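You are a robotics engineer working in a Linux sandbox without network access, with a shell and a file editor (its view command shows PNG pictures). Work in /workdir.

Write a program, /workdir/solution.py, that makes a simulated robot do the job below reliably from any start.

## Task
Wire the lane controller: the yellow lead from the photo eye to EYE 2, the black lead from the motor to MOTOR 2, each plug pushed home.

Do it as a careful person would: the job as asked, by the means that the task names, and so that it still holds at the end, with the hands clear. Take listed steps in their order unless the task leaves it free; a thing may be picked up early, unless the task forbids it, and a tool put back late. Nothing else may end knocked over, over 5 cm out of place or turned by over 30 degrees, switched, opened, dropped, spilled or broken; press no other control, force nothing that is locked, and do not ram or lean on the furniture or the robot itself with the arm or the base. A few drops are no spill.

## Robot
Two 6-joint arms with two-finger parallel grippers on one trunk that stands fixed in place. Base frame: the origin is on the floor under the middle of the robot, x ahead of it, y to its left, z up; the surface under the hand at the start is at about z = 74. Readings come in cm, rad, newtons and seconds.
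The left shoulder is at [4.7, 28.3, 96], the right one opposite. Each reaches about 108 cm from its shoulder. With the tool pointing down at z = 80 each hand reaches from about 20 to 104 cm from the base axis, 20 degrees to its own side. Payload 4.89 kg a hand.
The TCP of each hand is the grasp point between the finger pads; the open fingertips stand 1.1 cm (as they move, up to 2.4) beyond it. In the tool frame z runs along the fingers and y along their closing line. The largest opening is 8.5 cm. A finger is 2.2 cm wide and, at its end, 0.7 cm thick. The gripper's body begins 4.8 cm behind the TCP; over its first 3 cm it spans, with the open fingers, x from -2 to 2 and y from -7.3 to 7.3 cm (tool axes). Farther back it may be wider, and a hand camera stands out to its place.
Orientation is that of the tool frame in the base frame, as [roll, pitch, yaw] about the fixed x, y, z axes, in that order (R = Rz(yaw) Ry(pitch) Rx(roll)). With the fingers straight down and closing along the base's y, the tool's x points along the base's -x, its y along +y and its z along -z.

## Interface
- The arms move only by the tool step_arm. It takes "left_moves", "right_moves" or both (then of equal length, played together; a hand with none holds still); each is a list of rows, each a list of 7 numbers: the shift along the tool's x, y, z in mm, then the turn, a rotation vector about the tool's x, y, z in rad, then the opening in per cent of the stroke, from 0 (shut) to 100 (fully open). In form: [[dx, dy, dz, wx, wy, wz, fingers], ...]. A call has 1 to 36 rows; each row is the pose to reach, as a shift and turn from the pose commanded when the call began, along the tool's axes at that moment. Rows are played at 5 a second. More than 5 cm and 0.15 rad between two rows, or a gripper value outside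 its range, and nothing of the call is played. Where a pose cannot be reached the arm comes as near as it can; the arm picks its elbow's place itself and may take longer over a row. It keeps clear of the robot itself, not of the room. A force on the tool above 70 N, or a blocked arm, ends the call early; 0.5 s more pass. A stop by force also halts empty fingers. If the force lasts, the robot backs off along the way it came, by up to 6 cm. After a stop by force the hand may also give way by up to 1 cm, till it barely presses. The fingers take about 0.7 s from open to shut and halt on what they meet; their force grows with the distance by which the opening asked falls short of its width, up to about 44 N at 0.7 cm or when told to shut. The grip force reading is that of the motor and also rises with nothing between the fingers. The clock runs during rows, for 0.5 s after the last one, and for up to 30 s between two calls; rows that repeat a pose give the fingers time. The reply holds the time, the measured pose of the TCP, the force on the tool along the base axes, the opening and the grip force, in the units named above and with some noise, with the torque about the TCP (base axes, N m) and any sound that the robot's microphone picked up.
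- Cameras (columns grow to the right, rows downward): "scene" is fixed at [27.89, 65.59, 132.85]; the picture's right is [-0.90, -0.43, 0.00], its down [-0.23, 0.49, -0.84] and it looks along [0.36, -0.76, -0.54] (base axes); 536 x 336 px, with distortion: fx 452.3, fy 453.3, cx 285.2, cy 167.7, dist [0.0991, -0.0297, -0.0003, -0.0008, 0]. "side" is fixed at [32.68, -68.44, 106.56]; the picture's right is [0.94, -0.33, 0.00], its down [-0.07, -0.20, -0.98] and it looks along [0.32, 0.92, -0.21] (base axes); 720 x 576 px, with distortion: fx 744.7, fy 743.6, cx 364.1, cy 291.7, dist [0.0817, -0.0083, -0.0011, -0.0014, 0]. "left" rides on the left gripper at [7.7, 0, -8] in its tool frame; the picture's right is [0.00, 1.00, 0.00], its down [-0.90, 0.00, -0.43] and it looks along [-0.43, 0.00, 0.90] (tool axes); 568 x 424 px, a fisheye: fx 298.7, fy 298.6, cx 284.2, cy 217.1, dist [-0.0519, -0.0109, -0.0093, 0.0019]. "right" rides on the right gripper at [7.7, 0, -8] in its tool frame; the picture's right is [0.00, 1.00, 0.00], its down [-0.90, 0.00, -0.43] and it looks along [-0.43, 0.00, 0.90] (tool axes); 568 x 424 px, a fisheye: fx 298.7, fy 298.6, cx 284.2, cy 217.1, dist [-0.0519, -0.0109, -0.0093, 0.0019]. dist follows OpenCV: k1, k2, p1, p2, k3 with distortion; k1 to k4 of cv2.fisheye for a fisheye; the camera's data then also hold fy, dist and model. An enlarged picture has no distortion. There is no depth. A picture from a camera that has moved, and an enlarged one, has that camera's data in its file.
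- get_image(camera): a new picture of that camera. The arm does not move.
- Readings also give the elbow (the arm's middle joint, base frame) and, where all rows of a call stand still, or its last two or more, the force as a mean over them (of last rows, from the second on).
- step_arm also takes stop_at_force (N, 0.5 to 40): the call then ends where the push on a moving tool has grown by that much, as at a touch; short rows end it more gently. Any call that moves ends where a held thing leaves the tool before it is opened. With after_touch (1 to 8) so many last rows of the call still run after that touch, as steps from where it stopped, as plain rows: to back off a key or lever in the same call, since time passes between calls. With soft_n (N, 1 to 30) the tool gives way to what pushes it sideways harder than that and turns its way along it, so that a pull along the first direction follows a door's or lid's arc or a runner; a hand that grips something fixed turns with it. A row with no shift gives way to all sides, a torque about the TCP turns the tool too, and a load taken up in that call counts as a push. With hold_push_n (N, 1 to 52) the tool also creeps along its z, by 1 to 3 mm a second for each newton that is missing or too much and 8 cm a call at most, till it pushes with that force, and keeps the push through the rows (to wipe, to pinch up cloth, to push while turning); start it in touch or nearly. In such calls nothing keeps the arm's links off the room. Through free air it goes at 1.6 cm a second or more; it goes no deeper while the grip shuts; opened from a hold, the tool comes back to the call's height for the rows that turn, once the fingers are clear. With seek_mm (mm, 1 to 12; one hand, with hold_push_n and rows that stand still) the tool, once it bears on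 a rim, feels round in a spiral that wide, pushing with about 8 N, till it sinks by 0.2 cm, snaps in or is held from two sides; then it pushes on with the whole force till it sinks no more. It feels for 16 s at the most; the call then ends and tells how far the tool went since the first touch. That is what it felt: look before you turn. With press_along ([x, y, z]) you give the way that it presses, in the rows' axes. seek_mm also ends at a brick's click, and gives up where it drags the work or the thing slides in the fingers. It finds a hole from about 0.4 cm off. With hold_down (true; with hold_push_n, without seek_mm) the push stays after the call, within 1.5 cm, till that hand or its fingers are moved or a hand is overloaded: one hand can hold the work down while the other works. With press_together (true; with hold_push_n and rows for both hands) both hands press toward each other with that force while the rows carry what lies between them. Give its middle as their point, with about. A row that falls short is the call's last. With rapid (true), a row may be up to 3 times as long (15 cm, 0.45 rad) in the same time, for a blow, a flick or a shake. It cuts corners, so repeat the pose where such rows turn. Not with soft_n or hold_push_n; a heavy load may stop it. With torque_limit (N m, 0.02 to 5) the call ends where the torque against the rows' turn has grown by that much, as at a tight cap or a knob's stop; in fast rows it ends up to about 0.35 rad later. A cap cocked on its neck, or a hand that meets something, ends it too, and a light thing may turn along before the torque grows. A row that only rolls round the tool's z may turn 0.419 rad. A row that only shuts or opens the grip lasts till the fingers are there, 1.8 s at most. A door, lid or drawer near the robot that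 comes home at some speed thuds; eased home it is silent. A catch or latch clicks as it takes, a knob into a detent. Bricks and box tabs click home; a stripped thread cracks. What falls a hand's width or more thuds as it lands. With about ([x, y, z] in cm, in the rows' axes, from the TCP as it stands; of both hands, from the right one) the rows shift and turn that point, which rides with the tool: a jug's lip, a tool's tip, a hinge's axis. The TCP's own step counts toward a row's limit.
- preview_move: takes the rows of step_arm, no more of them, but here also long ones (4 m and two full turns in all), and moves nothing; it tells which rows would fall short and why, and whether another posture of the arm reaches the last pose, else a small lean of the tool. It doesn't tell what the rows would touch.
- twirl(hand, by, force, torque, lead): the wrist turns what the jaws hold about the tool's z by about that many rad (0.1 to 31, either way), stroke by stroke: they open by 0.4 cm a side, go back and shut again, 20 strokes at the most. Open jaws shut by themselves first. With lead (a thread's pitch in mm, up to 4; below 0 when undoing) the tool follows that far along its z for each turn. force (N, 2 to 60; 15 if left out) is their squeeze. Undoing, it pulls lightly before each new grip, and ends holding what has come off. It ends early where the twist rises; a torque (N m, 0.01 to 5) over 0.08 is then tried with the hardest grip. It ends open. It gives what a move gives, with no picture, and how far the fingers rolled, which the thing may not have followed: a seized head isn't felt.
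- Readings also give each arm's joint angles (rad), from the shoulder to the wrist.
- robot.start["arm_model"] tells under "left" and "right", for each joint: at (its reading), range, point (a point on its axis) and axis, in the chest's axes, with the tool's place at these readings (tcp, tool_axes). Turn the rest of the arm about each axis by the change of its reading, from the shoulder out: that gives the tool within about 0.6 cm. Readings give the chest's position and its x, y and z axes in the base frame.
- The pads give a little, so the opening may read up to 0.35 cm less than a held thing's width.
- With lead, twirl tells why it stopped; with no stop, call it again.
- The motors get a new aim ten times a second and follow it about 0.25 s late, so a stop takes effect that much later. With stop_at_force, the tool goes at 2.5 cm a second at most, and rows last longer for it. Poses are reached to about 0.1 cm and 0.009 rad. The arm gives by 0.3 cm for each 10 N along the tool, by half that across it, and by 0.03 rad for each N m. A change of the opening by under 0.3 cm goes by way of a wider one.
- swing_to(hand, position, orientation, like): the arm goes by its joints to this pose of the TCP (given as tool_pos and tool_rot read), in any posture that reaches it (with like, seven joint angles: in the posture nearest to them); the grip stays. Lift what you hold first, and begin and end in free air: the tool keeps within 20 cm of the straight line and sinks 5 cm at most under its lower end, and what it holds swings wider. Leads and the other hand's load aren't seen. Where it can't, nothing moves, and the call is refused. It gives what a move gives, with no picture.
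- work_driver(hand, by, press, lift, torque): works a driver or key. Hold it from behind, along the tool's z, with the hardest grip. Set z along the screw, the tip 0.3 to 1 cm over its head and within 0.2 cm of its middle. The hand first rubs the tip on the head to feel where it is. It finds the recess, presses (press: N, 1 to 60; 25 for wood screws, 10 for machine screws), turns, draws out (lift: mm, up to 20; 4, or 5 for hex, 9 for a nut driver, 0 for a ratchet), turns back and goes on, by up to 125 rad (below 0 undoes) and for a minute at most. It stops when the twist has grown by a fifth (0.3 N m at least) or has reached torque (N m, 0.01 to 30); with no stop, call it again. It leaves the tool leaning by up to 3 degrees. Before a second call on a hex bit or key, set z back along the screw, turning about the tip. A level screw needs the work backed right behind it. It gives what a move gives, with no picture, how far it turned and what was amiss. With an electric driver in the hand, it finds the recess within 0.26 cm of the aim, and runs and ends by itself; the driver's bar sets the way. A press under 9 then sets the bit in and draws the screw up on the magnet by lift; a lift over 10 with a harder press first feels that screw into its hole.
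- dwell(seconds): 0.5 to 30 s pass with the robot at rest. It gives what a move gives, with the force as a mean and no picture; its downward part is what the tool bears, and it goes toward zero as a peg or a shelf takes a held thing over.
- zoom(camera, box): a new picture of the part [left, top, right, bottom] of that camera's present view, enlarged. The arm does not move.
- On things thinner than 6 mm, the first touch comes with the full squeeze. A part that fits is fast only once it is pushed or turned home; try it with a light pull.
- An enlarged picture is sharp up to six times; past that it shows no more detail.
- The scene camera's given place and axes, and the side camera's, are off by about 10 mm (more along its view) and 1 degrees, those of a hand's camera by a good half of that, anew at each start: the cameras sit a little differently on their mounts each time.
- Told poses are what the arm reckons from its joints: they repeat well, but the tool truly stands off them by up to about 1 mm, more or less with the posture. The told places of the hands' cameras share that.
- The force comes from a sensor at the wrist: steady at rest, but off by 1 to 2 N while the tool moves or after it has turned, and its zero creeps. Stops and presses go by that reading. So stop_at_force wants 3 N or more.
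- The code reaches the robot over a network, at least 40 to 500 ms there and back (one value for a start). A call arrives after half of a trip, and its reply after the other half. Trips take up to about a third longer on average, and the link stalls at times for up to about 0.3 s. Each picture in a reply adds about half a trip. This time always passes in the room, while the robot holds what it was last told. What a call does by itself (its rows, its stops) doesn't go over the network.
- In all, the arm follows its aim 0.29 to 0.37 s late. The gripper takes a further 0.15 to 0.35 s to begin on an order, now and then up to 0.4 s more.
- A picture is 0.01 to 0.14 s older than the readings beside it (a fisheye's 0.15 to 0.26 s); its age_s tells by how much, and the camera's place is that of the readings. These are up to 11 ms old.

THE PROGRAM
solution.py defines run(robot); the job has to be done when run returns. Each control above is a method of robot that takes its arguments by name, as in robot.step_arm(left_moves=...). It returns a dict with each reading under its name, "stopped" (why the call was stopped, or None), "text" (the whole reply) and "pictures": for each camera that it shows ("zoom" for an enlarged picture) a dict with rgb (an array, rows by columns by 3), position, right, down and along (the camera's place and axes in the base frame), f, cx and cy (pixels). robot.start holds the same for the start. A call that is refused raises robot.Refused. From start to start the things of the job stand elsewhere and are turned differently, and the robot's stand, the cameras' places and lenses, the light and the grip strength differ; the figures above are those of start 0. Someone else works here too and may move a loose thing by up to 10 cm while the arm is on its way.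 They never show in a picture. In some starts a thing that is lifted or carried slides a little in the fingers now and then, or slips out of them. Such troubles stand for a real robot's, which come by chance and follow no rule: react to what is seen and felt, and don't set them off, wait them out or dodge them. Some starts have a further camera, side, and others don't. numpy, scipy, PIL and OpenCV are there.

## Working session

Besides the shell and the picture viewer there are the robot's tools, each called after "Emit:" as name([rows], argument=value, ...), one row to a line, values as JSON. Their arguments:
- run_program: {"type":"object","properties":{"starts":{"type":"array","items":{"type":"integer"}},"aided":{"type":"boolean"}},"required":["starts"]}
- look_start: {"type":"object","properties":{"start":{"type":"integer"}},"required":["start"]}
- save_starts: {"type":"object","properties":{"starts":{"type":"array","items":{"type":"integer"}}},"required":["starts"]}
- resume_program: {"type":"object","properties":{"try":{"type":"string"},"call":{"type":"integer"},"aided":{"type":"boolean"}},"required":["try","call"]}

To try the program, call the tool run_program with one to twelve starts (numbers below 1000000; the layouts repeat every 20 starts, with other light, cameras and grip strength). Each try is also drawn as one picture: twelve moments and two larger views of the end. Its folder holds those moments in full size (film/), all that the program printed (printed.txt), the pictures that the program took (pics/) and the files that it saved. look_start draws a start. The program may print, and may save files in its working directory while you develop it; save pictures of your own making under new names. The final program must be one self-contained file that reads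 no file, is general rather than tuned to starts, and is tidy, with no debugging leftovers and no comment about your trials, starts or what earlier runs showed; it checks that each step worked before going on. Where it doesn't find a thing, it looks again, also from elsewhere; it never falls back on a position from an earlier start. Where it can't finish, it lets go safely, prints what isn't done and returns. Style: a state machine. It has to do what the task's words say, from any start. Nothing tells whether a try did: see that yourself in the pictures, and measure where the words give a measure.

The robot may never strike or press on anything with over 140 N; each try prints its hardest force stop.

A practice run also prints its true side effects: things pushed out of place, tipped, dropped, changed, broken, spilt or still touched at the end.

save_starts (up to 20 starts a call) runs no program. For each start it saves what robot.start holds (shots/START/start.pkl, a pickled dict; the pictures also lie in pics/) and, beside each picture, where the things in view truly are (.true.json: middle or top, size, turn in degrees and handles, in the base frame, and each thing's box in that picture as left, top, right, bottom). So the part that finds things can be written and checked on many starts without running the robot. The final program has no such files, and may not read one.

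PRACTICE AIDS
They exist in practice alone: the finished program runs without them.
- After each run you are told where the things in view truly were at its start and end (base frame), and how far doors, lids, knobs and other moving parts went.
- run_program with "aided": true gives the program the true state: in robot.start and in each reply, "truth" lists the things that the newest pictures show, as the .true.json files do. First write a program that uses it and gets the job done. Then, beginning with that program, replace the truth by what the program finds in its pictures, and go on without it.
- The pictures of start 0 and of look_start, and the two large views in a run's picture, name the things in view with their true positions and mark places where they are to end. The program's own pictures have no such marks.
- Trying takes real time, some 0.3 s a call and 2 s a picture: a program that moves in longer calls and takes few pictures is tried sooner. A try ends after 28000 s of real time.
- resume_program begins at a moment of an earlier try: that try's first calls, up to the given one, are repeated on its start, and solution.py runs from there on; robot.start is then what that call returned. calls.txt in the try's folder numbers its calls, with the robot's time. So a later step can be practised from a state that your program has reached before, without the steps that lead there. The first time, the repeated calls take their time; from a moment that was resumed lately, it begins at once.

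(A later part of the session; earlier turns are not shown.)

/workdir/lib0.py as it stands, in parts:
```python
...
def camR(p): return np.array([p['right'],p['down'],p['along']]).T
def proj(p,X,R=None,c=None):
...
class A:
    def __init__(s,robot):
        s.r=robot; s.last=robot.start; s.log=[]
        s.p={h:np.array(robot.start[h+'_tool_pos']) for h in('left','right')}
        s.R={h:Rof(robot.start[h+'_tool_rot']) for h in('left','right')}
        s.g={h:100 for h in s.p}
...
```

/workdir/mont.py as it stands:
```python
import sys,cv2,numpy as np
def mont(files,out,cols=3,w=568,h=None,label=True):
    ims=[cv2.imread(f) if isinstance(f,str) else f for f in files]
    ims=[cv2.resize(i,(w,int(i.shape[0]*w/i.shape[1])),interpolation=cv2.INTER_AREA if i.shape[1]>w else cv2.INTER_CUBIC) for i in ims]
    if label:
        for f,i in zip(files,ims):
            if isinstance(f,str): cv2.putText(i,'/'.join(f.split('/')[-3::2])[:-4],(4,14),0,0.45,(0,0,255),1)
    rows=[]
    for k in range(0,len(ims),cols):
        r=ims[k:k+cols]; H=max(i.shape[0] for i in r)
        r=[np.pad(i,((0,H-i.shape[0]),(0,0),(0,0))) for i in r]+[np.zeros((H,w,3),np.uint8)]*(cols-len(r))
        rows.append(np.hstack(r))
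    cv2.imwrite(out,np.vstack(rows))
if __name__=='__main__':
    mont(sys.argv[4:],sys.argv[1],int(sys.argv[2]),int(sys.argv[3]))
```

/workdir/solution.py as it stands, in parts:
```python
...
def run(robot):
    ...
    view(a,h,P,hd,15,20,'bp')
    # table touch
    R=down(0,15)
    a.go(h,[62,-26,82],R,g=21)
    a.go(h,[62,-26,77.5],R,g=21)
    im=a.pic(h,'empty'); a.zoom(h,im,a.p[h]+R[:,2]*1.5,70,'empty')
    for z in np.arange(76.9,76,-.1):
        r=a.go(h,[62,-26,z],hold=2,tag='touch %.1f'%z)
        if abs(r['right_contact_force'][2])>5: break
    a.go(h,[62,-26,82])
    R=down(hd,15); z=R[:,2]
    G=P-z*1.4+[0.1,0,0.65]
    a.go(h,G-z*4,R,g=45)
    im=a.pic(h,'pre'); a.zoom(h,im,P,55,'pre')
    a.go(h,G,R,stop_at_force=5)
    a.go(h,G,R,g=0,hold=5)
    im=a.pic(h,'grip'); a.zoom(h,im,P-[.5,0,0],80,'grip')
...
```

View /workdir/view/a.png

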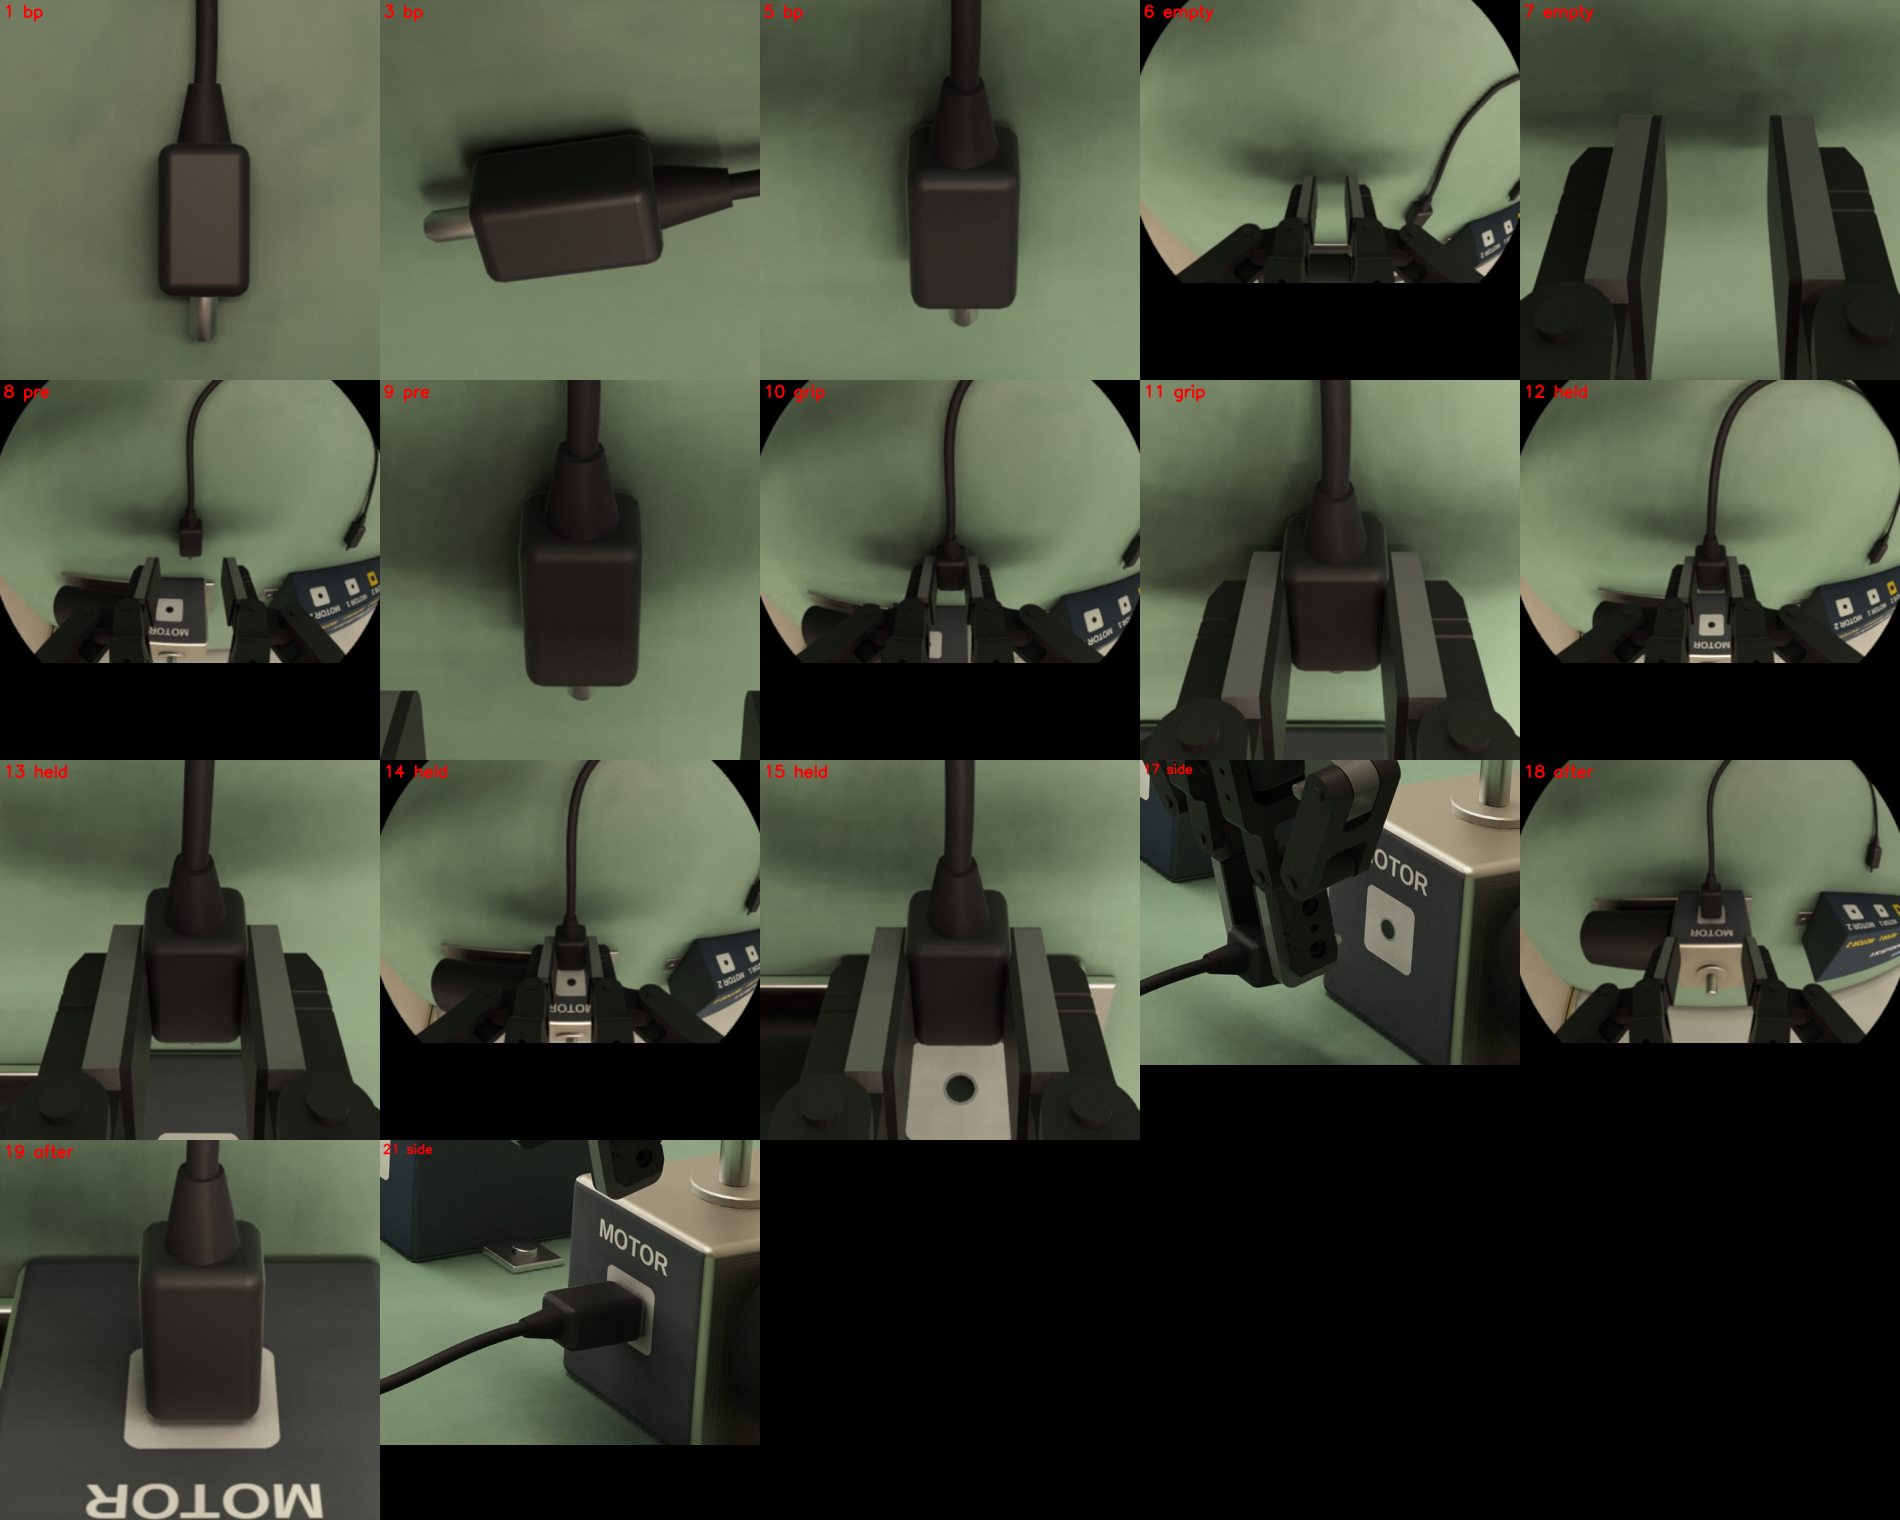

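```bash
cd /workdir; cat > dims.py <<'E'
from lib0 import *
from mont import mont
cal=pickle.load(open('cal0.pkl','rb'))
def fix(p,h):
    x=cal[h]; R=camR(p); q=dict(p); R2=R@Rot.from_rotvec(x[:3]).as_matrix()
    q['position']=p['position']+R@x[3:6]; q['right'],q['down'],q['along']=R2.T; return q
def ortho(p,c,u,v,half=3.2,s=150):
    g=(np.arange(int(2*half*s))/s-half)
    X=c+g[None,:,None]*u+g[:,None,None]*v
    uv=proj(p,X.reshape(-1,3)).reshape(len(g),len(g),2).astype(np.float32)
    im=cv2.remap(p['rgb'][...,::-1],uv[...,0],uv[...,1],cv2.INTER_CUBIC)
    im=(255*(im/255.)**0.7).astype(np.uint8)
    for k in np.arange(-3,3.1,.5):
        t=int((k+half)*s); col=(0,0,255) if k==int(k) else (255,0,0)
        im[t,::6]=col; im[::6,t]=col
    return im
A=pickle.load(open('runs/004_start0/log.pkl','rb')); B=pickle.load(open('runs/005_start0/log.pkl','rb'))
a=np.radians(-29); u=np.array([np.cos(a),np.sin(a),0]); v=np.array([np.sin(a),-np.cos(a),0])
i1=ortho(fix(A[1][2],'left'),np.array([63.5,21.1,74.95]),u,v)
i2=ortho(fix(B[1][2],'right'),np.array([67.7,-18.1,74.8]),np.array([1,0,0]),np.array([0,-1,0]))
cv2.imwrite('view/a.png',np.hstack([i1[200:760],i2[200:760]]))
E
python3 dims.py
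```

```text
(no output)
```

View /workdir/view/a.png

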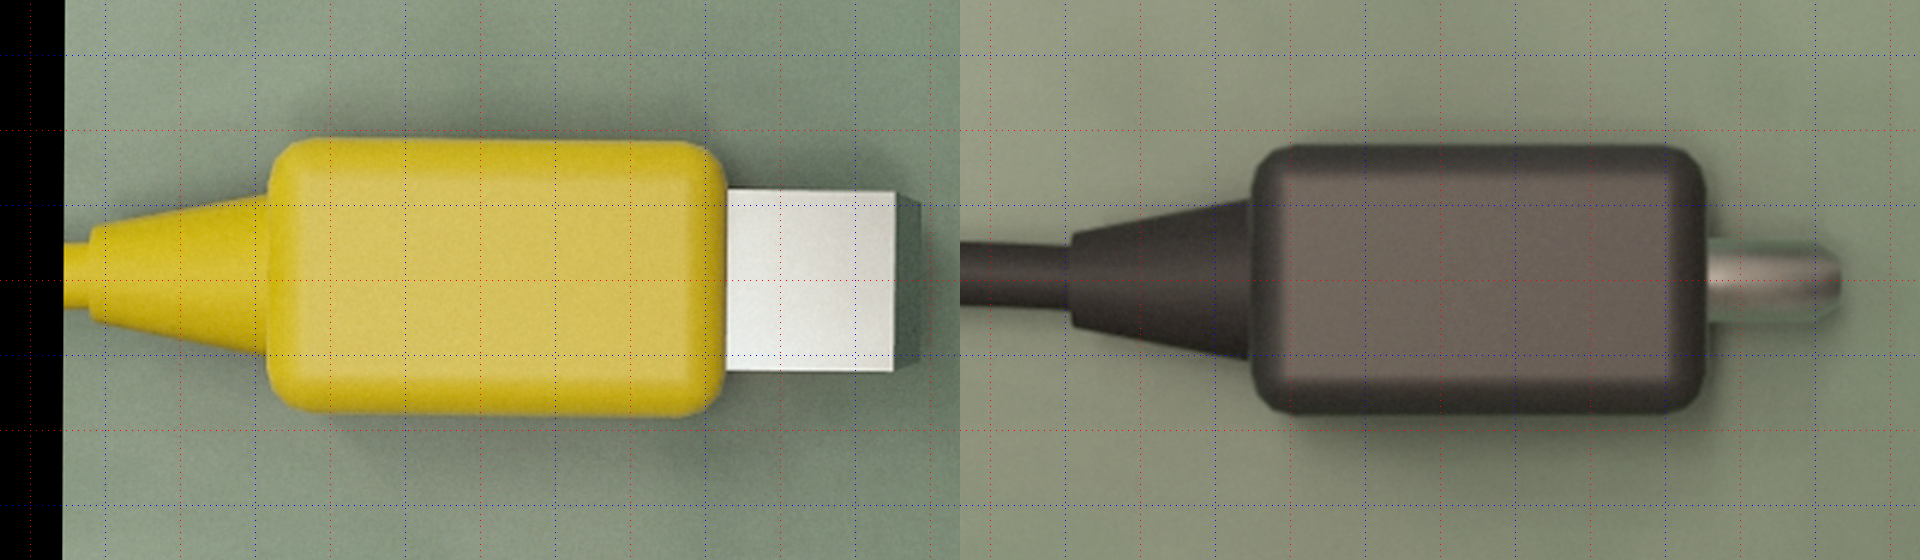

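```bash
cd /workdir; cat > dims2.py <<'E'
from lib0 import *
from mont import mont
import itertools
cal=pickle.load(open('cal0.pkl','rb'))
def fix(p,h):
    x=cal[h]; R=camR(p); q=dict(p); R2=R@Rot.from_rotvec(x[:3]).as_matrix()
    q['position']=p['position']+R@x[3:6]; q['right'],q['down'],q['along']=R2.T; return q
boxes=[([74.1,27.3,74],[79.1,30.7,84]),([74.1,-7.2,74],[83.1,17.8,82]),([74.1,-23.6,74],[81.1,-16.5,82]),([74.5,-34,74],[80.8,-23.6,81])]
d=pickle.load(open('shots/0/start.pkl','rb'))
L=pickle.load(open('runs/003_start0/log.pkl','rb'))
full=[(p,c) for t,c,p,r in L if t=='full']
ims=[]
for p,h in [(d['pictures']['left'],'left'),(d['pictures']['right'],'right'),full[6],full[-1]]:
    q=fix(p,h); im=cv2.resize(p['rgb'][...,::-1],None,fx=2,fy=2,interpolation=cv2.INTER_CUBIC)
    for lo,hi in boxes:
        C=np.array(list(itertools.product(*zip(lo,hi))))
        for a,b in itertools.combinations(C,2):
            if (a!=b).sum()==1:
                uv=proj(q,np.linspace(a,b,20))*2
                cv2.polylines(im,[uv.astype(np.int32)],False,(0,0,255),1)
    ims.append(im[360:])
mont(ims,'view/a.png',2,1000)
E
python3 dims2.py
```

```text
(no output)
```

View /workdir/view/a.png

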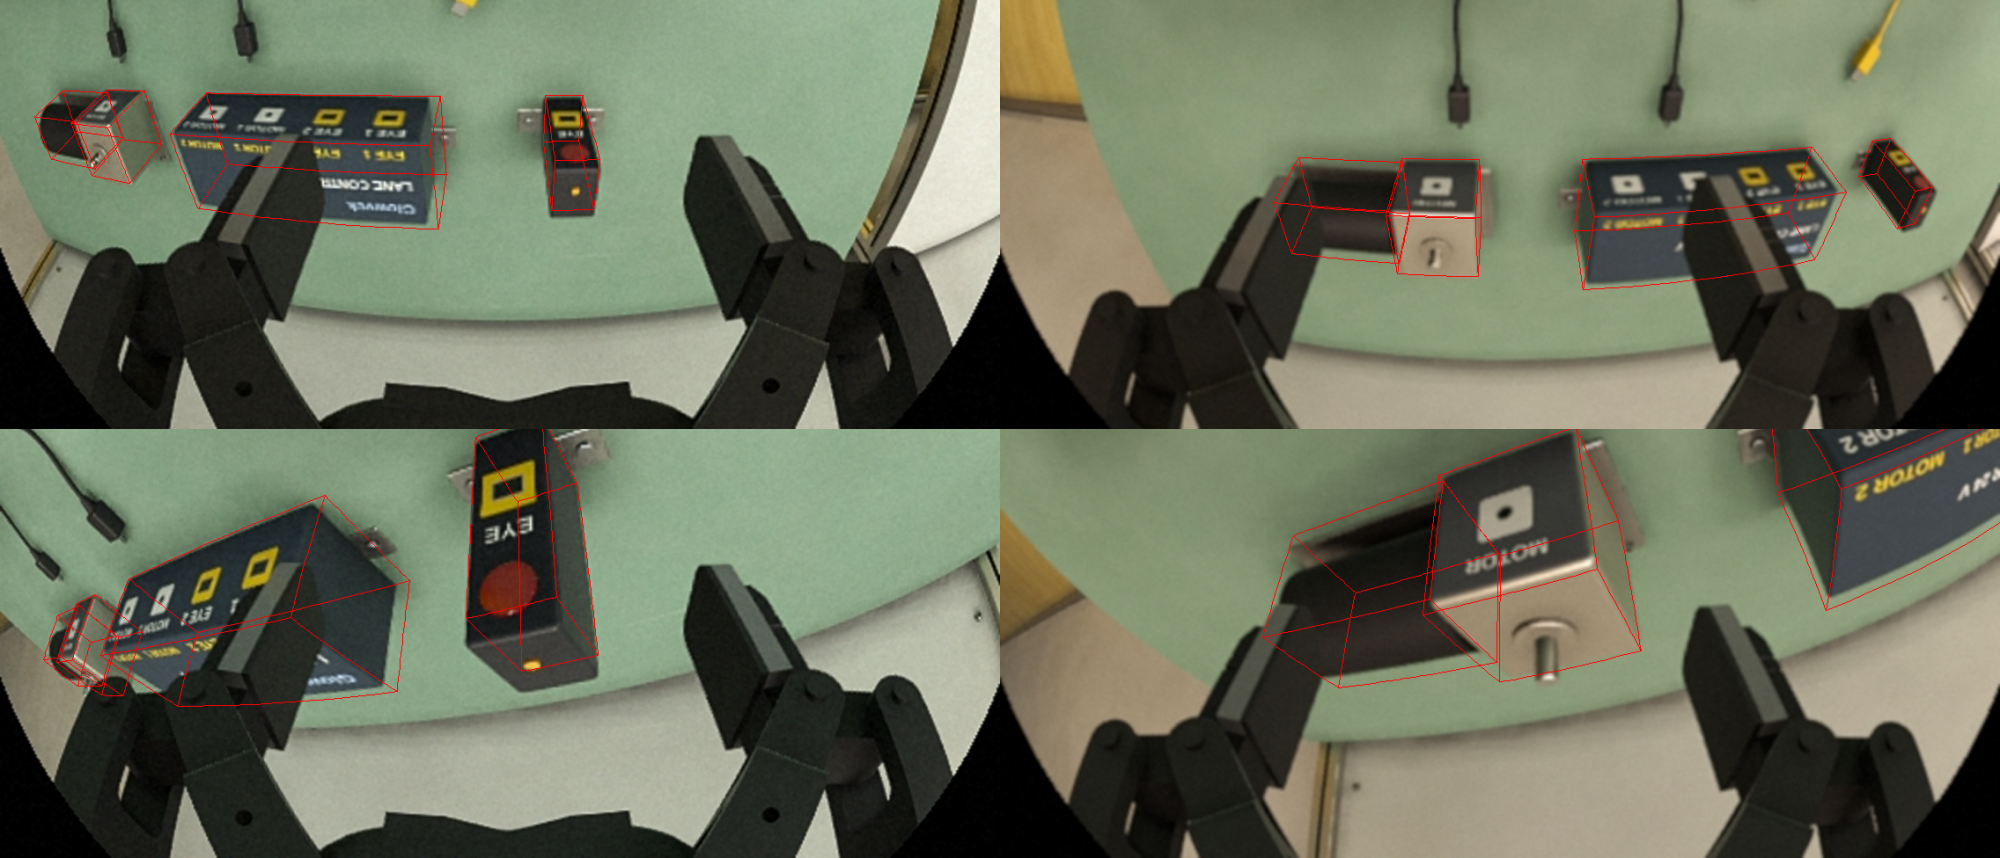

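```bash
cd /workdir; cat > main.py <<'E'
"""Wire the lane controller: yellow lead from the photo eye to EYE 2, black lead from the motor to MOTOR 2.

The left hand plugs in the yellow lead, then the right hand the black one.  Each hand works with its
own camera, whose mount it calibrates on the socket plates.  Lengths are in cm, angles in rad.
"""
import itertools
from dataclasses import dataclass, field

import cv2
import numpy as np
from scipy import ndimage
from scipy.optimize import least_squares
from scipy.spatial.transform import Rotation

DEG = np.pi / 180
UP = np.array([0.0, 0.0, 1.0])

# The parts.  A plug's frame is in the middle of its body, x toward its tip.  A socket's frame is in
# the middle of its plate, x into the hole, z up.
BENCH_GUESS = 74.0
SOCKET_HEIGHT = 4.0
PLATE_SIZE = 2.4
BODY = np.array([1.5, 0.9, 0.8])
BODY_ROUNDING = 0.3
BOOT_LENGTH, BOOT_RADII, CABLE_RADIUS = 1.2, (0.54, 0.32), 0.22
TIP_LENGTH = {"yellow": 1.3, "black": 0.95}
HOLE_SIZE = {"yellow": (1.3, 0.92), "black": (0.6, 0.6)}

# The gripper and the way it holds a plug.
STROKE = 8.5
FINGER_REACH, FINGER_HALF = 2.38, 1.1
GRIP_TILT = 15 * DEG
BENCH_GAP, FACE_GAP = 0.25, 0.4
ARM_GIVE = 0.03
STAGING_GAP = 7.5


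# ---------------------------------------------------------------- geometry

class Pose:
    """A rigid frame; calling it takes points from that frame to its parent."""

    def __init__(self, p=(0.0, 0.0, 0.0), R=np.eye(3)):
        self.p, self.R = np.array(p, float), np.array(R, float)

    def __matmul__(self, other):
        return Pose(self(other.p), self.R @ other.R)

    def __call__(self, points):
        return np.asarray(points, float) @ self.R.T + self.p

    def inv(self):
        return Pose(-self.R.T @ self.p, self.R.T)

    def shifted(self, by):
        return Pose(self.p + by, self.R)

    def twist(self):
        """Shift and rotation vector as six numbers."""
        return np.r_[self.p, Rotation.from_matrix(self.R).as_rotvec()]

    @staticmethod
    def of(twist):
        return Pose(twist[:3], Rotation.from_rotvec(twist[3:]).as_matrix())

    @staticmethod
    def at(p, heading=0.0, pitch=0.0, roll=0.0):
        return Pose(p, Rotation.from_euler("xyz", [roll, pitch, heading]).as_matrix())

    @property
    def heading(self):
        return np.arctan2(self.R[1, 0], self.R[0, 0])


def tool_at(p, heading, tilt):
    """Tool pose with the fingers down, leaning by tilt toward heading, the camera behind them."""
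    return Pose.at(p, heading, -tilt) @ Pose(R=np.diag([-1.0, 1.0, -1.0]))


def grip_for(tilt):
    """Tool pose in the frame of a plug that it holds by the body's sides."""
    ahead = FINGER_REACH * np.sin(tilt) + FINGER_HALF * np.cos(tilt)
    below = FINGER_REACH * np.cos(tilt) + FINGER_HALF * abs(np.sin(tilt))
    return tool_at([BODY[0] - FACE_GAP - ahead, 0, BENCH_GAP - BODY[2] + below], 0, tilt)


def between(a, b, step, turn):
    """Poses on the straight way from a to b, b included."""
    twist = (a.inv() @ b).twist()
    n = int(max(1, np.ceil(np.linalg.norm(twist[:3]) / step), np.ceil(np.linalg.norm(twist[3:]) / turn)))
    return [a @ Pose.of(twist * k / n) for k in range(1, n + 1)]


class Box:
    """A block that reaches from low to high in a frame."""

    def __init__(self, frame, low, high):
        self.frame, self.low, self.high = frame, np.array(low, float), np.array(high, float)

    def points(self, spacing=1.0):
        axes = [np.linspace(a, b, int(np.ceil((b - a) / spacing)) + 1) for a, b in zip(self.low, self.high)]
        return self.frame(np.stack(np.meshgrid(*axes), -1).reshape(-1, 3))

    def distance(self, points):
        local = self.frame.inv()(points)
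        out = np.maximum(self.low - local, local - self.high)
        return np.linalg.norm(np.maximum(out, 0), axis=-1) + np.minimum(out.max(-1), 0)


def finger_boxes(tool, opening):
    """The two fingers and their links."""
    inner = opening / 2
    parts = [(FINGER_HALF, inner, inner + 0.8, 1.4, FINGER_REACH),
             (FINGER_HALF, inner, inner + 1.5, -1.4, 1.4),
             (1.9, max(inner - 1.5, 0.5), min(inner + 3.4, 7.3), -3.2, -1.4),
             (2.0, 0.0, min(inner + 4.6, 7.3), -4.8, -3.2)]
    return [Box(tool, [-x, min(s * a, s * b), z0], [x, max(s * a, s * b), z1])
            for x, a, b, z0, z1 in parts for s in (-1, 1)]


def gripper_points(opening):
    """Points that fill the gripper and its camera, in the tool frame."""
    boxes = finger_boxes(Pose(), opening) + [
        Box(Pose(), [-2.0, -7.3, -7.8], [2.0, 7.3, -4.8]),
        Box(Pose(), [-4.2, -4.6, -16.0], [4.2, 4.6, -7.8]),
        Box(Pose(), [4.0, -2.0, -12.0], [10.0, 2.0, -7.0])]
    return np.vstack([box.points(0.9) for box in boxes])


# ---------------------------------------------------------------- pictures

def camera_pose(picture):
    axes = np.array([picture["right"], picture["down"], picture["along"]]).T
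    return Pose(picture["position"], Rotation.from_matrix(axes).as_matrix())


class View:
    """A picture of a hand's camera, with the pose that the camera had."""

    def __init__(self, picture, pose):
        self.picture, self.pose = picture, pose
        self.rgb = picture["rgb"].astype(np.float32)
        self.focal = np.array([picture["f"], picture.get("fy", picture["f"])])
        self.centre = np.array([picture["cx"], picture["cy"]])
        self.fisheye = np.array(picture["dist"], float) if picture.get("model") == "fisheye" else None

    def project(self, points, pose=None):
        q = (pose or self.pose).inv()(points)
        if self.fisheye is None:
            return q[..., :2] / np.maximum(q[..., 2:], 1e-3) * self.focal + self.centre
        r = np.linalg.norm(q[..., :2], axis=-1, keepdims=True) + 1e-9
        angle = np.minimum(np.arctan2(r, q[..., 2:]), 1.4)
        bent = angle * np.polyval(np.r_[self.fisheye[::-1], 1.0], angle ** 2)
        return q[..., :2] / r * bent * self.focal + self.centre

    def on_level(self, pixel, z):
        """The point at height z that is seen at a pixel, or None."""
        xy = (np.asarray(pixel, float) - self.centre) / self.focal
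        if self.fisheye is not None:
            xy = cv2.fisheye.undistortPoints(xy[None, None], np.eye(3), self.fisheye)[0, 0]
        ray = self.pose.R @ np.r_[xy, 1.0]
        return self.pose.p + ray * (z - self.pose.p[2]) / ray[2] if ray[2] < -0.1 else None

    def sample(self, image, points):
        """The values of an image at a grid of points of the room."""
        pixels = self.project(points).astype(np.float32)
        return cv2.remap(image, pixels[..., 0], pixels[..., 1], cv2.INTER_LINEAR)

    def cover(self, shapes):
        """Mask of the pixels that convex shapes, each given by its points, cover."""
        mask = np.zeros(self.rgb.shape[:2], np.uint8)
        for points in shapes:
            pixels = np.clip(self.project(points), -1e4, 1e4)
            cv2.fillConvexPoly(mask, cv2.convexHull(np.round(pixels).astype(np.int32)), 1)
        return mask


def read_at(image, pixels):
    return ndimage.map_coordinates(image, [pixels[..., 1], pixels[..., 0]], order=1, mode="nearest")


def edge_offsets(image, pixels, normals, reach):
    """How far along each normal the image drops most steeply, and how steeply it drops there."""
    steps = np.arange(-reach - 4, reach + 5)
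    sideways = np.arange(-3, 4, 1.5)[:, None] * normals[:, None, ::-1] * [1, -1]
    grid = pixels[:, None, None] + steps[:, None, None] * normals[:, None, None] + sideways[:, None]
    drop = -ndimage.gaussian_filter1d(read_at(image, grid).mean(2), 1.3, axis=1, order=1)
    best = 4 + np.argmax((drop * np.exp(-0.5 * (steps / reach) ** 2))[:, 4:-4], axis=1)
    rows = np.arange(len(best))
    best += np.argmax([drop[rows, best + k] for k in (-1, 0, 1)], axis=0) - 1
    a, b, c = (drop[rows, best + k] for k in (-1, 0, 1))
    fraction = np.clip(0.5 * (a - c) / np.minimum(a - 2 * b + c, -1e-6), -1, 1)
    return steps[best] + fraction, np.where(b >= np.maximum(a, c), b, 0.0)


# ---------------------------------------------------------------- sockets

@dataclass(eq=False)
class Socket:
    colour: str
    frame: Pose
    name: str = ""
    plugged: bool = False
    digit_votes: list = field(default_factory=list)

    def seat(self, gap=0.0):
        """Pose of a plug whose body stands gap short of home."""
        return self.frame @ Pose([-BODY[0] - gap, 0, 0])


def plate_corners(frame, size=PLATE_SIZE):
    return frame(np.array([[0, 1, 1], [0, -1, 1], [0, -1, -1], [0, 1, -1]]) * size / 2)


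def face_grid(frame, across, heights):
    y, z = np.meshgrid(across, heights)
    return frame(np.stack([np.zeros_like(y), y, z], -1))


def find_plates(view, level, heading=0.0):
    """Sockets in a picture: bright square plates with a dark hole, on a dark upright face."""
    red, green, blue = np.moveaxis(cv2.GaussianBlur(view.rgb, (0, 0), 0.5), -1, 0)
    ticks = np.linspace(1.6, -1.6, 33)
    y, z = np.abs(np.meshgrid(ticks, ticks))
    found = []
    for threshold in (60, 80, 105, 135, 170):
        outlines, nesting = cv2.findContours((red > threshold).astype(np.uint8), cv2.RETR_CCOMP, cv2.CHAIN_APPROX_NONE)
        for k, outline in enumerate(outlines):
            shape = cv2.moments(cv2.convexHull(outline))
            if nesting[0, k, 3] >= 0 or shape["m00"] < 25:
                continue
            middle = view.on_level([shape["m10"] / shape["m00"], shape["m01"] / shape["m00"]], level)
            if middle is None:
                continue
            frame = Pose.at(middle, heading)
            expected = cv2.contourArea(view.project(plate_corners(frame)).astype(np.float32))
            if not 0.5 * expected < shape["m00"] < 1.6 * expected:
                continue
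            grid = face_grid(frame, ticks, ticks)
            r, g, b = (view.sample(channel, grid) for channel in (red, green, blue))
            rim = (np.maximum(y, z) > 0.75) & (np.maximum(y, z) < 1.0)
            colour = "yellow" if b[rim].mean() < 0.55 * r[rim].mean() else "black"
            hole = (y < HOLE_SIZE[colour][0] / 2) & (z < HOLE_SIZE[colour][1] / 2)
            model = ndimage.gaussian_filter(((np.maximum(y, z) < PLATE_SIZE / 2) & ~hole).astype(float), 1.2)
            likeness = np.corrcoef(model.ravel(), r.ravel())[0, 1]
            if likeness > 0.75 and r[np.maximum(y, z) < 0.15].mean() < 0.85 * r[rim].mean():
                found.append((likeness, Socket(colour, frame)))
    sockets = []
    for _, socket in sorted(found, key=lambda item: -item[0]):
        if all(np.linalg.norm(socket.frame.p - other.frame.p) > 2.5 for other in sockets):
            sockets.append(socket)
    return sockets


def trace_plate(view, frame):
    """The four corner pixels of the plate seen near frame, or None."""
    red = view.rgb[..., 0]
    corners = view.project(plate_corners(frame))
    for reach in (16, 5):
        sides = []
        for a, b in zip(corners, np.roll(corners, -1, 0)):
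            normal = (b - a)[::-1] * [1, -1] / np.linalg.norm(b - a)
            normal *= np.sign(normal @ (a - corners.mean(0)))
            pixels = a + np.linspace(0.2, 0.8, 30)[:, None] * (b - a)
            offsets, drops = edge_offsets(red, pixels, np.tile(normal, (30, 1)), reach)
            edge = (pixels + offsets[:, None] * normal)[drops > 4].astype(np.float32)
            if len(edge) < 22:
                return None
            dx, dy, x, y = cv2.fitLine(edge, cv2.DIST_HUBER, 0, 1e-3, 1e-3).ravel().astype(float)
            sides.append(np.cross([x, y, 1], [x + dx, y + dy, 1]))
        crossings = np.cross(np.roll(sides, 1, 0), sides)
        corners = crossings[:, :2] / crossings[:, 2:]
    return corners


def read_digit(view, frame):
    """The last sign of the label over a socket: 1, 2 or None."""
    strip = view.sample(view.rgb[..., 0], face_grid(frame, np.arange(3.0, -3.0, -0.02), np.arange(3.0, 1.55, -0.02)))
    if strip.min() == 0 and (strip == 0).mean() > 0.02:
        return None
    ink = (strip > (np.percentile(strip, 30) + np.percentile(strip, 97)) / 2).astype(np.uint8)
    _, _, stats, _ = cv2.connectedComponentsWithStats(ink)
    signs = sorted((x, y, w, h) for x, y, w, h, _ in stats[1:] if 30 < h < 56 and 0.4 * h < w < 1.2 * h)
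    if len(signs) < 2:
        return None
    x, y, w, h = signs[-1]
    gap = x - signs[-2][0] - signs[-2][2]
    sign = cv2.resize(ink[y:y + h, x:x + w].astype(np.float32), (10, 20), interpolation=cv2.INTER_AREA)
    if not 0.2 * h < gap < 0.8 * h or sign[18].mean() < 0.7:
        return None
    stem, bow = sign[4:8, 4:6].mean(), sign[4:8, 8:].mean()
    return 1 if stem > bow + 0.4 else 2 if bow > stem + 0.4 else None


def adjust(sightings, sockets):
    """Fit the camera's error of mounting and the sockets' frames to the traced plate corners.

    Returns that error, the frames and the misfit of each sighting in pixels.
    """
    def unpack(x):
        return Pose.of(x[:6]), [Pose.at(s[:3], s[3]) for s in x[7:].reshape(-1, 4)]

    def misfits(x):
        trim, frames = unpack(x)
        return np.array([view.project(plate_corners(frames[sockets.index(socket)], x[6]),
                                      camera_pose(view.picture) @ trim) - corners
                         for socket, view, corners in sightings])

    def residuals(x):
        levels = x[9::4]
        return np.r_[misfits(x).ravel() / 1.0, x[:3] / 0.6, x[3:6] / 0.012, (x[6] - PLATE_SIZE) / 0.05,
                     (levels - levels.mean()) / 0.05]

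    guess = np.concatenate([np.zeros(6), [PLATE_SIZE]] + [np.r_[s.frame.p, s.frame.heading] for s in sockets])
    x = least_squares(residuals, guess, loss="soft_l1", f_scale=2.0, x_scale="jac").x
    return *unpack(x), np.sqrt((misfits(x) ** 2).mean((1, 2)))


# ---------------------------------------------------------------- plugs

def plug_shapes():
    """Body, boot and the start of the cable, as convex sets of points."""
    a, b = np.meshgrid(*[np.linspace(0, np.pi / 2, 6)] * 2)
    octant = np.stack([np.cos(a) * np.cos(b), np.sin(a) * np.cos(b), np.sin(b)], -1).reshape(-1, 3)
    corner = BODY - BODY_ROUNDING + BODY_ROUNDING * octant
    body = np.vstack([corner * signs for signs in itertools.product((-1, 1), repeat=3)])
    around = np.linspace(0, 2 * np.pi, 24, endpoint=False)

    def rings(*places):
        return np.vstack([np.c_[np.full(24, -BODY[0] - back), r * np.cos(around), r * np.sin(around)]
                          for back, r in places])

    return (body, rings((0, BOOT_RADII[0]), (BOOT_LENGTH, BOOT_RADII[1])),
            rings((BOOT_LENGTH, CABLE_RADIUS), (BOOT_LENGTH + 1.0, CABLE_RADIUS)))


PLUG_SHAPES = plug_shapes()


def plug_mask(rgb, colour):
    """Pixels that have the colour of a lead."""
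    red, green, blue = np.moveaxis(cv2.GaussianBlur(rgb, (0, 0), 0.8), -1, 0)
    if colour == "yellow":
        return (red > 0.97 * green) & (blue < 0.55 * red) & (red > 40)
    bench = green[bench_mask(rgb)]
    dark = 0.62 * np.median(bench) if bench.size else 70.0
    return (green < dark) & (green < 1.06 * red + 1) & (blue > 0.55 * red)


def bench_mask(rgb):
    red, green, blue = np.moveaxis(cv2.GaussianBlur(rgb, (0, 0), 0.8), -1, 0)
    return (green > 1.02 * red) & (green > 1.04 * blue) & (green > 45)


def plug_contrast(rgb, colour):
    """An image that drops from the plug to what lies around it."""
    red, green, blue = np.moveaxis(rgb, -1, 0)
    return red - 0.4 * green - 0.6 * blue if colour == "yellow" else 0.6 * red - 1.6 * green


def plug_outline(view, pose, hidden=None, spacing=7):
    """Points of the plug (in its frame) on its outline, their pixels and outward normals."""
    hulls = []
    for shape in PLUG_SHAPES:
        pixels = view.project(pose(shape))
        order = cv2.convexHull(pixels.astype(np.float32), returnPoints=False).ravel()
        order = np.r_[order, order[0]]
        sides = np.diff(pixels[order], axis=0)
        lengths = np.linalg.norm(sides, axis=1) + 1e-9
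        hulls.append((shape[order], pixels[order], sides[:, ::-1] * [1, -1] / lengths[:, None], lengths))
    parts = []
    for k, (points, pixels, normals, lengths) in enumerate(hulls[:2]):
        run = np.r_[0, np.cumsum(lengths)]
        marks = np.arange(0, run[-1] - 1e-6, spacing)
        i = np.searchsorted(run, marks, side="right") - 1
        share = ((marks - run[i]) / lengths[i])[:, None]
        part = np.c_[points[i] + share * (points[i + 1] - points[i]),
                     pixels[i] + share * (pixels[i + 1] - pixels[i]), normals[i]]
        for _, corners, outward, _ in hulls[:k] + hulls[k + 1:]:
            part = part[(part[:, 3:5] @ outward.T - (corners[:-1] * outward).sum(1)).max(1) > 4]
        parts.append(part)
    part = np.vstack(parts)
    part = part[((part[:, 3:5] > 6) & (part[:, 3:5] < np.array(view.rgb.shape[1::-1]) - 7)).all(1)]
    if hidden is not None:
        u, v = np.round(part[:, 3:5] + 4 * part[:, 5:]).astype(int).T
        part = part[hidden[v, u] == 0]
    return part[:, :3], part[:, 3:5], part[:, 5:]


def fit_plug(view, colour, start, prior, slack, hidden=None):
    """Pull the plug's outline onto the picture's edges.

    slack tells, for each shift and turn, how far the plug is expected to be from the prior pose.
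    Returns the pose and the share of the outline that lies on an edge.
    """
    image = plug_contrast(view.rgb, colour)
    x = (prior.inv() @ start).twist()
    support = 0.0
    for reach in (14, 10, 7, 5, 4, 4):
        pose = prior @ Pose.of(x)
        points, pixels, normals = plug_outline(view, pose, hidden)
        if len(points) < 15:
            return pose, 0.0
        offsets, drops = edge_offsets(image, pixels, normals, reach)
        seen = drops > 1.5
        support = np.mean(seen & (np.abs(offsets) < 2.0))
        slopes = np.array([((view.project((prior @ Pose.of(x + step))(points)) - pixels) * normals).sum(1) / 1e-3
                           for step in np.eye(6) * 1e-3]).T
        slopes -= ((view.project(pose(points)) - pixels) * normals).sum(1)[:, None] / 1e-3
        change = np.zeros(6)
        for _ in range(4):
            weights = 0.2 * seen * np.minimum(drops / 6, 1) / (1 + ((offsets - slopes @ change) / (0.35 * reach)) ** 2) ** 2
            normal = slopes.T @ (slopes * weights[:, None]) + np.diag(1 / slack ** 2)
            change = np.linalg.solve(normal, slopes.T @ (weights * offsets) - x / slack ** 2)
        x = x + change
    return prior @ Pose.of(x), support


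def edge_strength(view, colour):
    """A function that tells how well a pose's outline lies on the picture's edges."""
    smooth = cv2.GaussianBlur(plug_contrast(view.rgb, colour), (0, 0), 2.0)

    def strength(pose, hidden=None):
        _, pixels, normals = plug_outline(view, pose, hidden, spacing=10)
        drops = read_at(smooth, pixels - 7 * normals) - read_at(smooth, pixels + 7 * normals)
        return np.tanh(drops / 25).sum() / max(len(drops), 25)

    return strength


LYING_SLACK = np.array([2.0, 2.0, 0.1, 3 * DEG, 2 * DEG, 30 * DEG])
HELD_SLACK = np.array([0.25, 0.15, 0.2, 1.5 * DEG, 4 * DEG, 1.5 * DEG])
SEATED_SLACK = np.array([0.5, 0.06, 0.04, 2 * DEG, 1.5 * DEG, 1.5 * DEG])


def spot_plugs(view, colour, bench, hidden, around):
    """Places in a wide picture where a lead's colour is too broad for its cable."""
    cell = 0.1
    x, y = np.meshgrid(np.arange(-35, 25, cell) + around[0], np.arange(-45, 45, cell) + around[1])
    grid = np.stack([x, y, np.full_like(x, bench + BODY[2])], -1)
    inside = cv2.erode((view.rgb.max(-1) > 6).astype(np.uint8), np.ones((5, 5)), borderValue=0)
    usable = (inside > 0) & (hidden == 0)
    lead = view.sample((plug_mask(view.rgb, colour) & usable).astype(np.float32), grid) > 0.5
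    green = view.sample(bench_mask(view.rgb).astype(np.float32), grid)
    depth = cv2.distanceTransform(ndimage.binary_fill_holes(lead).astype(np.uint8) if False else lead.astype(np.uint8), cv2.DIST_L2, 5) * cell
    labels, count = ndimage.label(depth > 0.55)
    green_near = cv2.blur(green, (70, 70))
    spots = []
    for k, part in enumerate(ndimage.find_objects(labels), 1):
        core = labels[part] == k
        if depth[part][core].max() < 2.2 and core.sum() * cell ** 2 < 14 and green_near[part][core].mean() > 0.25:
            spots.append((core.sum(), grid[part][core].mean(0)))
    return [spot for _, spot in sorted(spots, key=lambda item: -item[0])]


def locate_plug(view, colour, spot, bench):
    """Pose of the plug that lies on the bench near spot in an enlarged picture, and its support."""
    shrink = 4
    mask = cv2.resize(plug_mask(view.rgb, colour).astype(np.float32), None, fx=1 / shrink, fy=1 / shrink,
                      interpolation=cv2.INTER_AREA)
    middle = np.r_[spot[:2], bench + BODY[2]]
    anchor = view.project(middle)
    half = int(np.abs(view.project(middle + np.eye(3)[:2] * 4.5) - anchor).max() / shrink)
    padded = cv2.copyMakeBorder(mask, half, half, half, half, cv2.BORDER_CONSTANT, value=0)
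    rows, columns = np.indices(mask.shape)
    far = np.hypot(columns - anchor[0] / shrink, rows - anchor[1] / shrink) > 0.4 * half
    guesses = []
    for heading in np.arange(-180, 180, 7.5) * DEG:
        template = np.zeros((2 * half + 1,) * 2, np.uint8)
        for shape in PLUG_SHAPES:
            pixels = (view.project(Pose.at(middle, heading)(shape)) - anchor) / shrink + half
            cv2.fillConvexPoly(template, cv2.convexHull(np.round(pixels).astype(np.int32)), 1)
        ring = cv2.dilate(template, cv2.getStructuringElement(cv2.MORPH_ELLIPSE, (half // 4 * 2 + 1,) * 2)) - template
        weights = (template - 0.7 * ring).astype(np.float32) / template.sum()
        scores = np.where(far, -1, cv2.matchTemplate(padded, weights, cv2.TM_CCORR))
        row, column = np.unravel_index(np.argmax(scores), scores.shape)
        place = view.on_level((np.array([column, row]) + 0.5) * shrink - 0.5, middle[2])
        guesses.append((scores[row, column], Pose.at(place, heading)))
    score, guess = max(guesses, key=lambda item: item[0])
    if score < 0.35:
        return guess, 0.0
    upright = fit_plug(view, colour, guess, guess, LYING_SLACK)
    turned = guess.shifted(UP * (BODY[1] - BODY[2])) @ Pose.at([0, 0, 0], roll=90 * DEG)
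    on_side = fit_plug(view, colour, turned, turned, LYING_SLACK[[0, 2, 1, 3, 5, 4]])
    return on_side if on_side[1] > upright[1] + 0.15 else upright


def locate_held(view, colour, expected, hidden):
    """Pose of a held plug, which may have slid or pivoted between the pads, and its support."""
    strength = edge_strength(view, colour)
    sight = expected.R.T @ (expected.p - view.pose.p)
    sight /= np.linalg.norm(sight)
    across = np.cross(sight, [0, 1, 0])
    trials = []
    for shift, depth, pitch in itertools.product(np.arange(-1.2, 1.21, 0.1), (-0.5, 0, 0.5), np.arange(-30, 31, 6) * DEG):
        pose = expected @ Pose.at(shift * across + depth * sight, pitch=pitch)
        trials.append((strength(pose, hidden) - 0.04 * (abs(shift) + abs(depth) + 3 * abs(pitch)), pose))
    starts = [expected] + [pose for _, pose in sorted(trials, key=lambda item: -item[0])[:4]]
    fits = [fit_plug(view, colour, start, start, HELD_SLACK, hidden) for start in starts]
    best = max(fits, key=lambda fit: fit[1])
    return fits[0] if fits[0][1] > best[1] - 0.08 else best


# ---------------------------------------------------------------- a hand

class Hand:
    """One arm with its gripper and camera."""

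    def __init__(self, robot, side):
        self.robot, self.side = robot, side
        self.sign = 1 if side == "left" else -1
        self.reply = robot.start
        self.aim = self.pose()
        self.opening = STROKE
        picture = robot.start["pictures"][side]
        self.lens = View(picture, camera_pose(picture))
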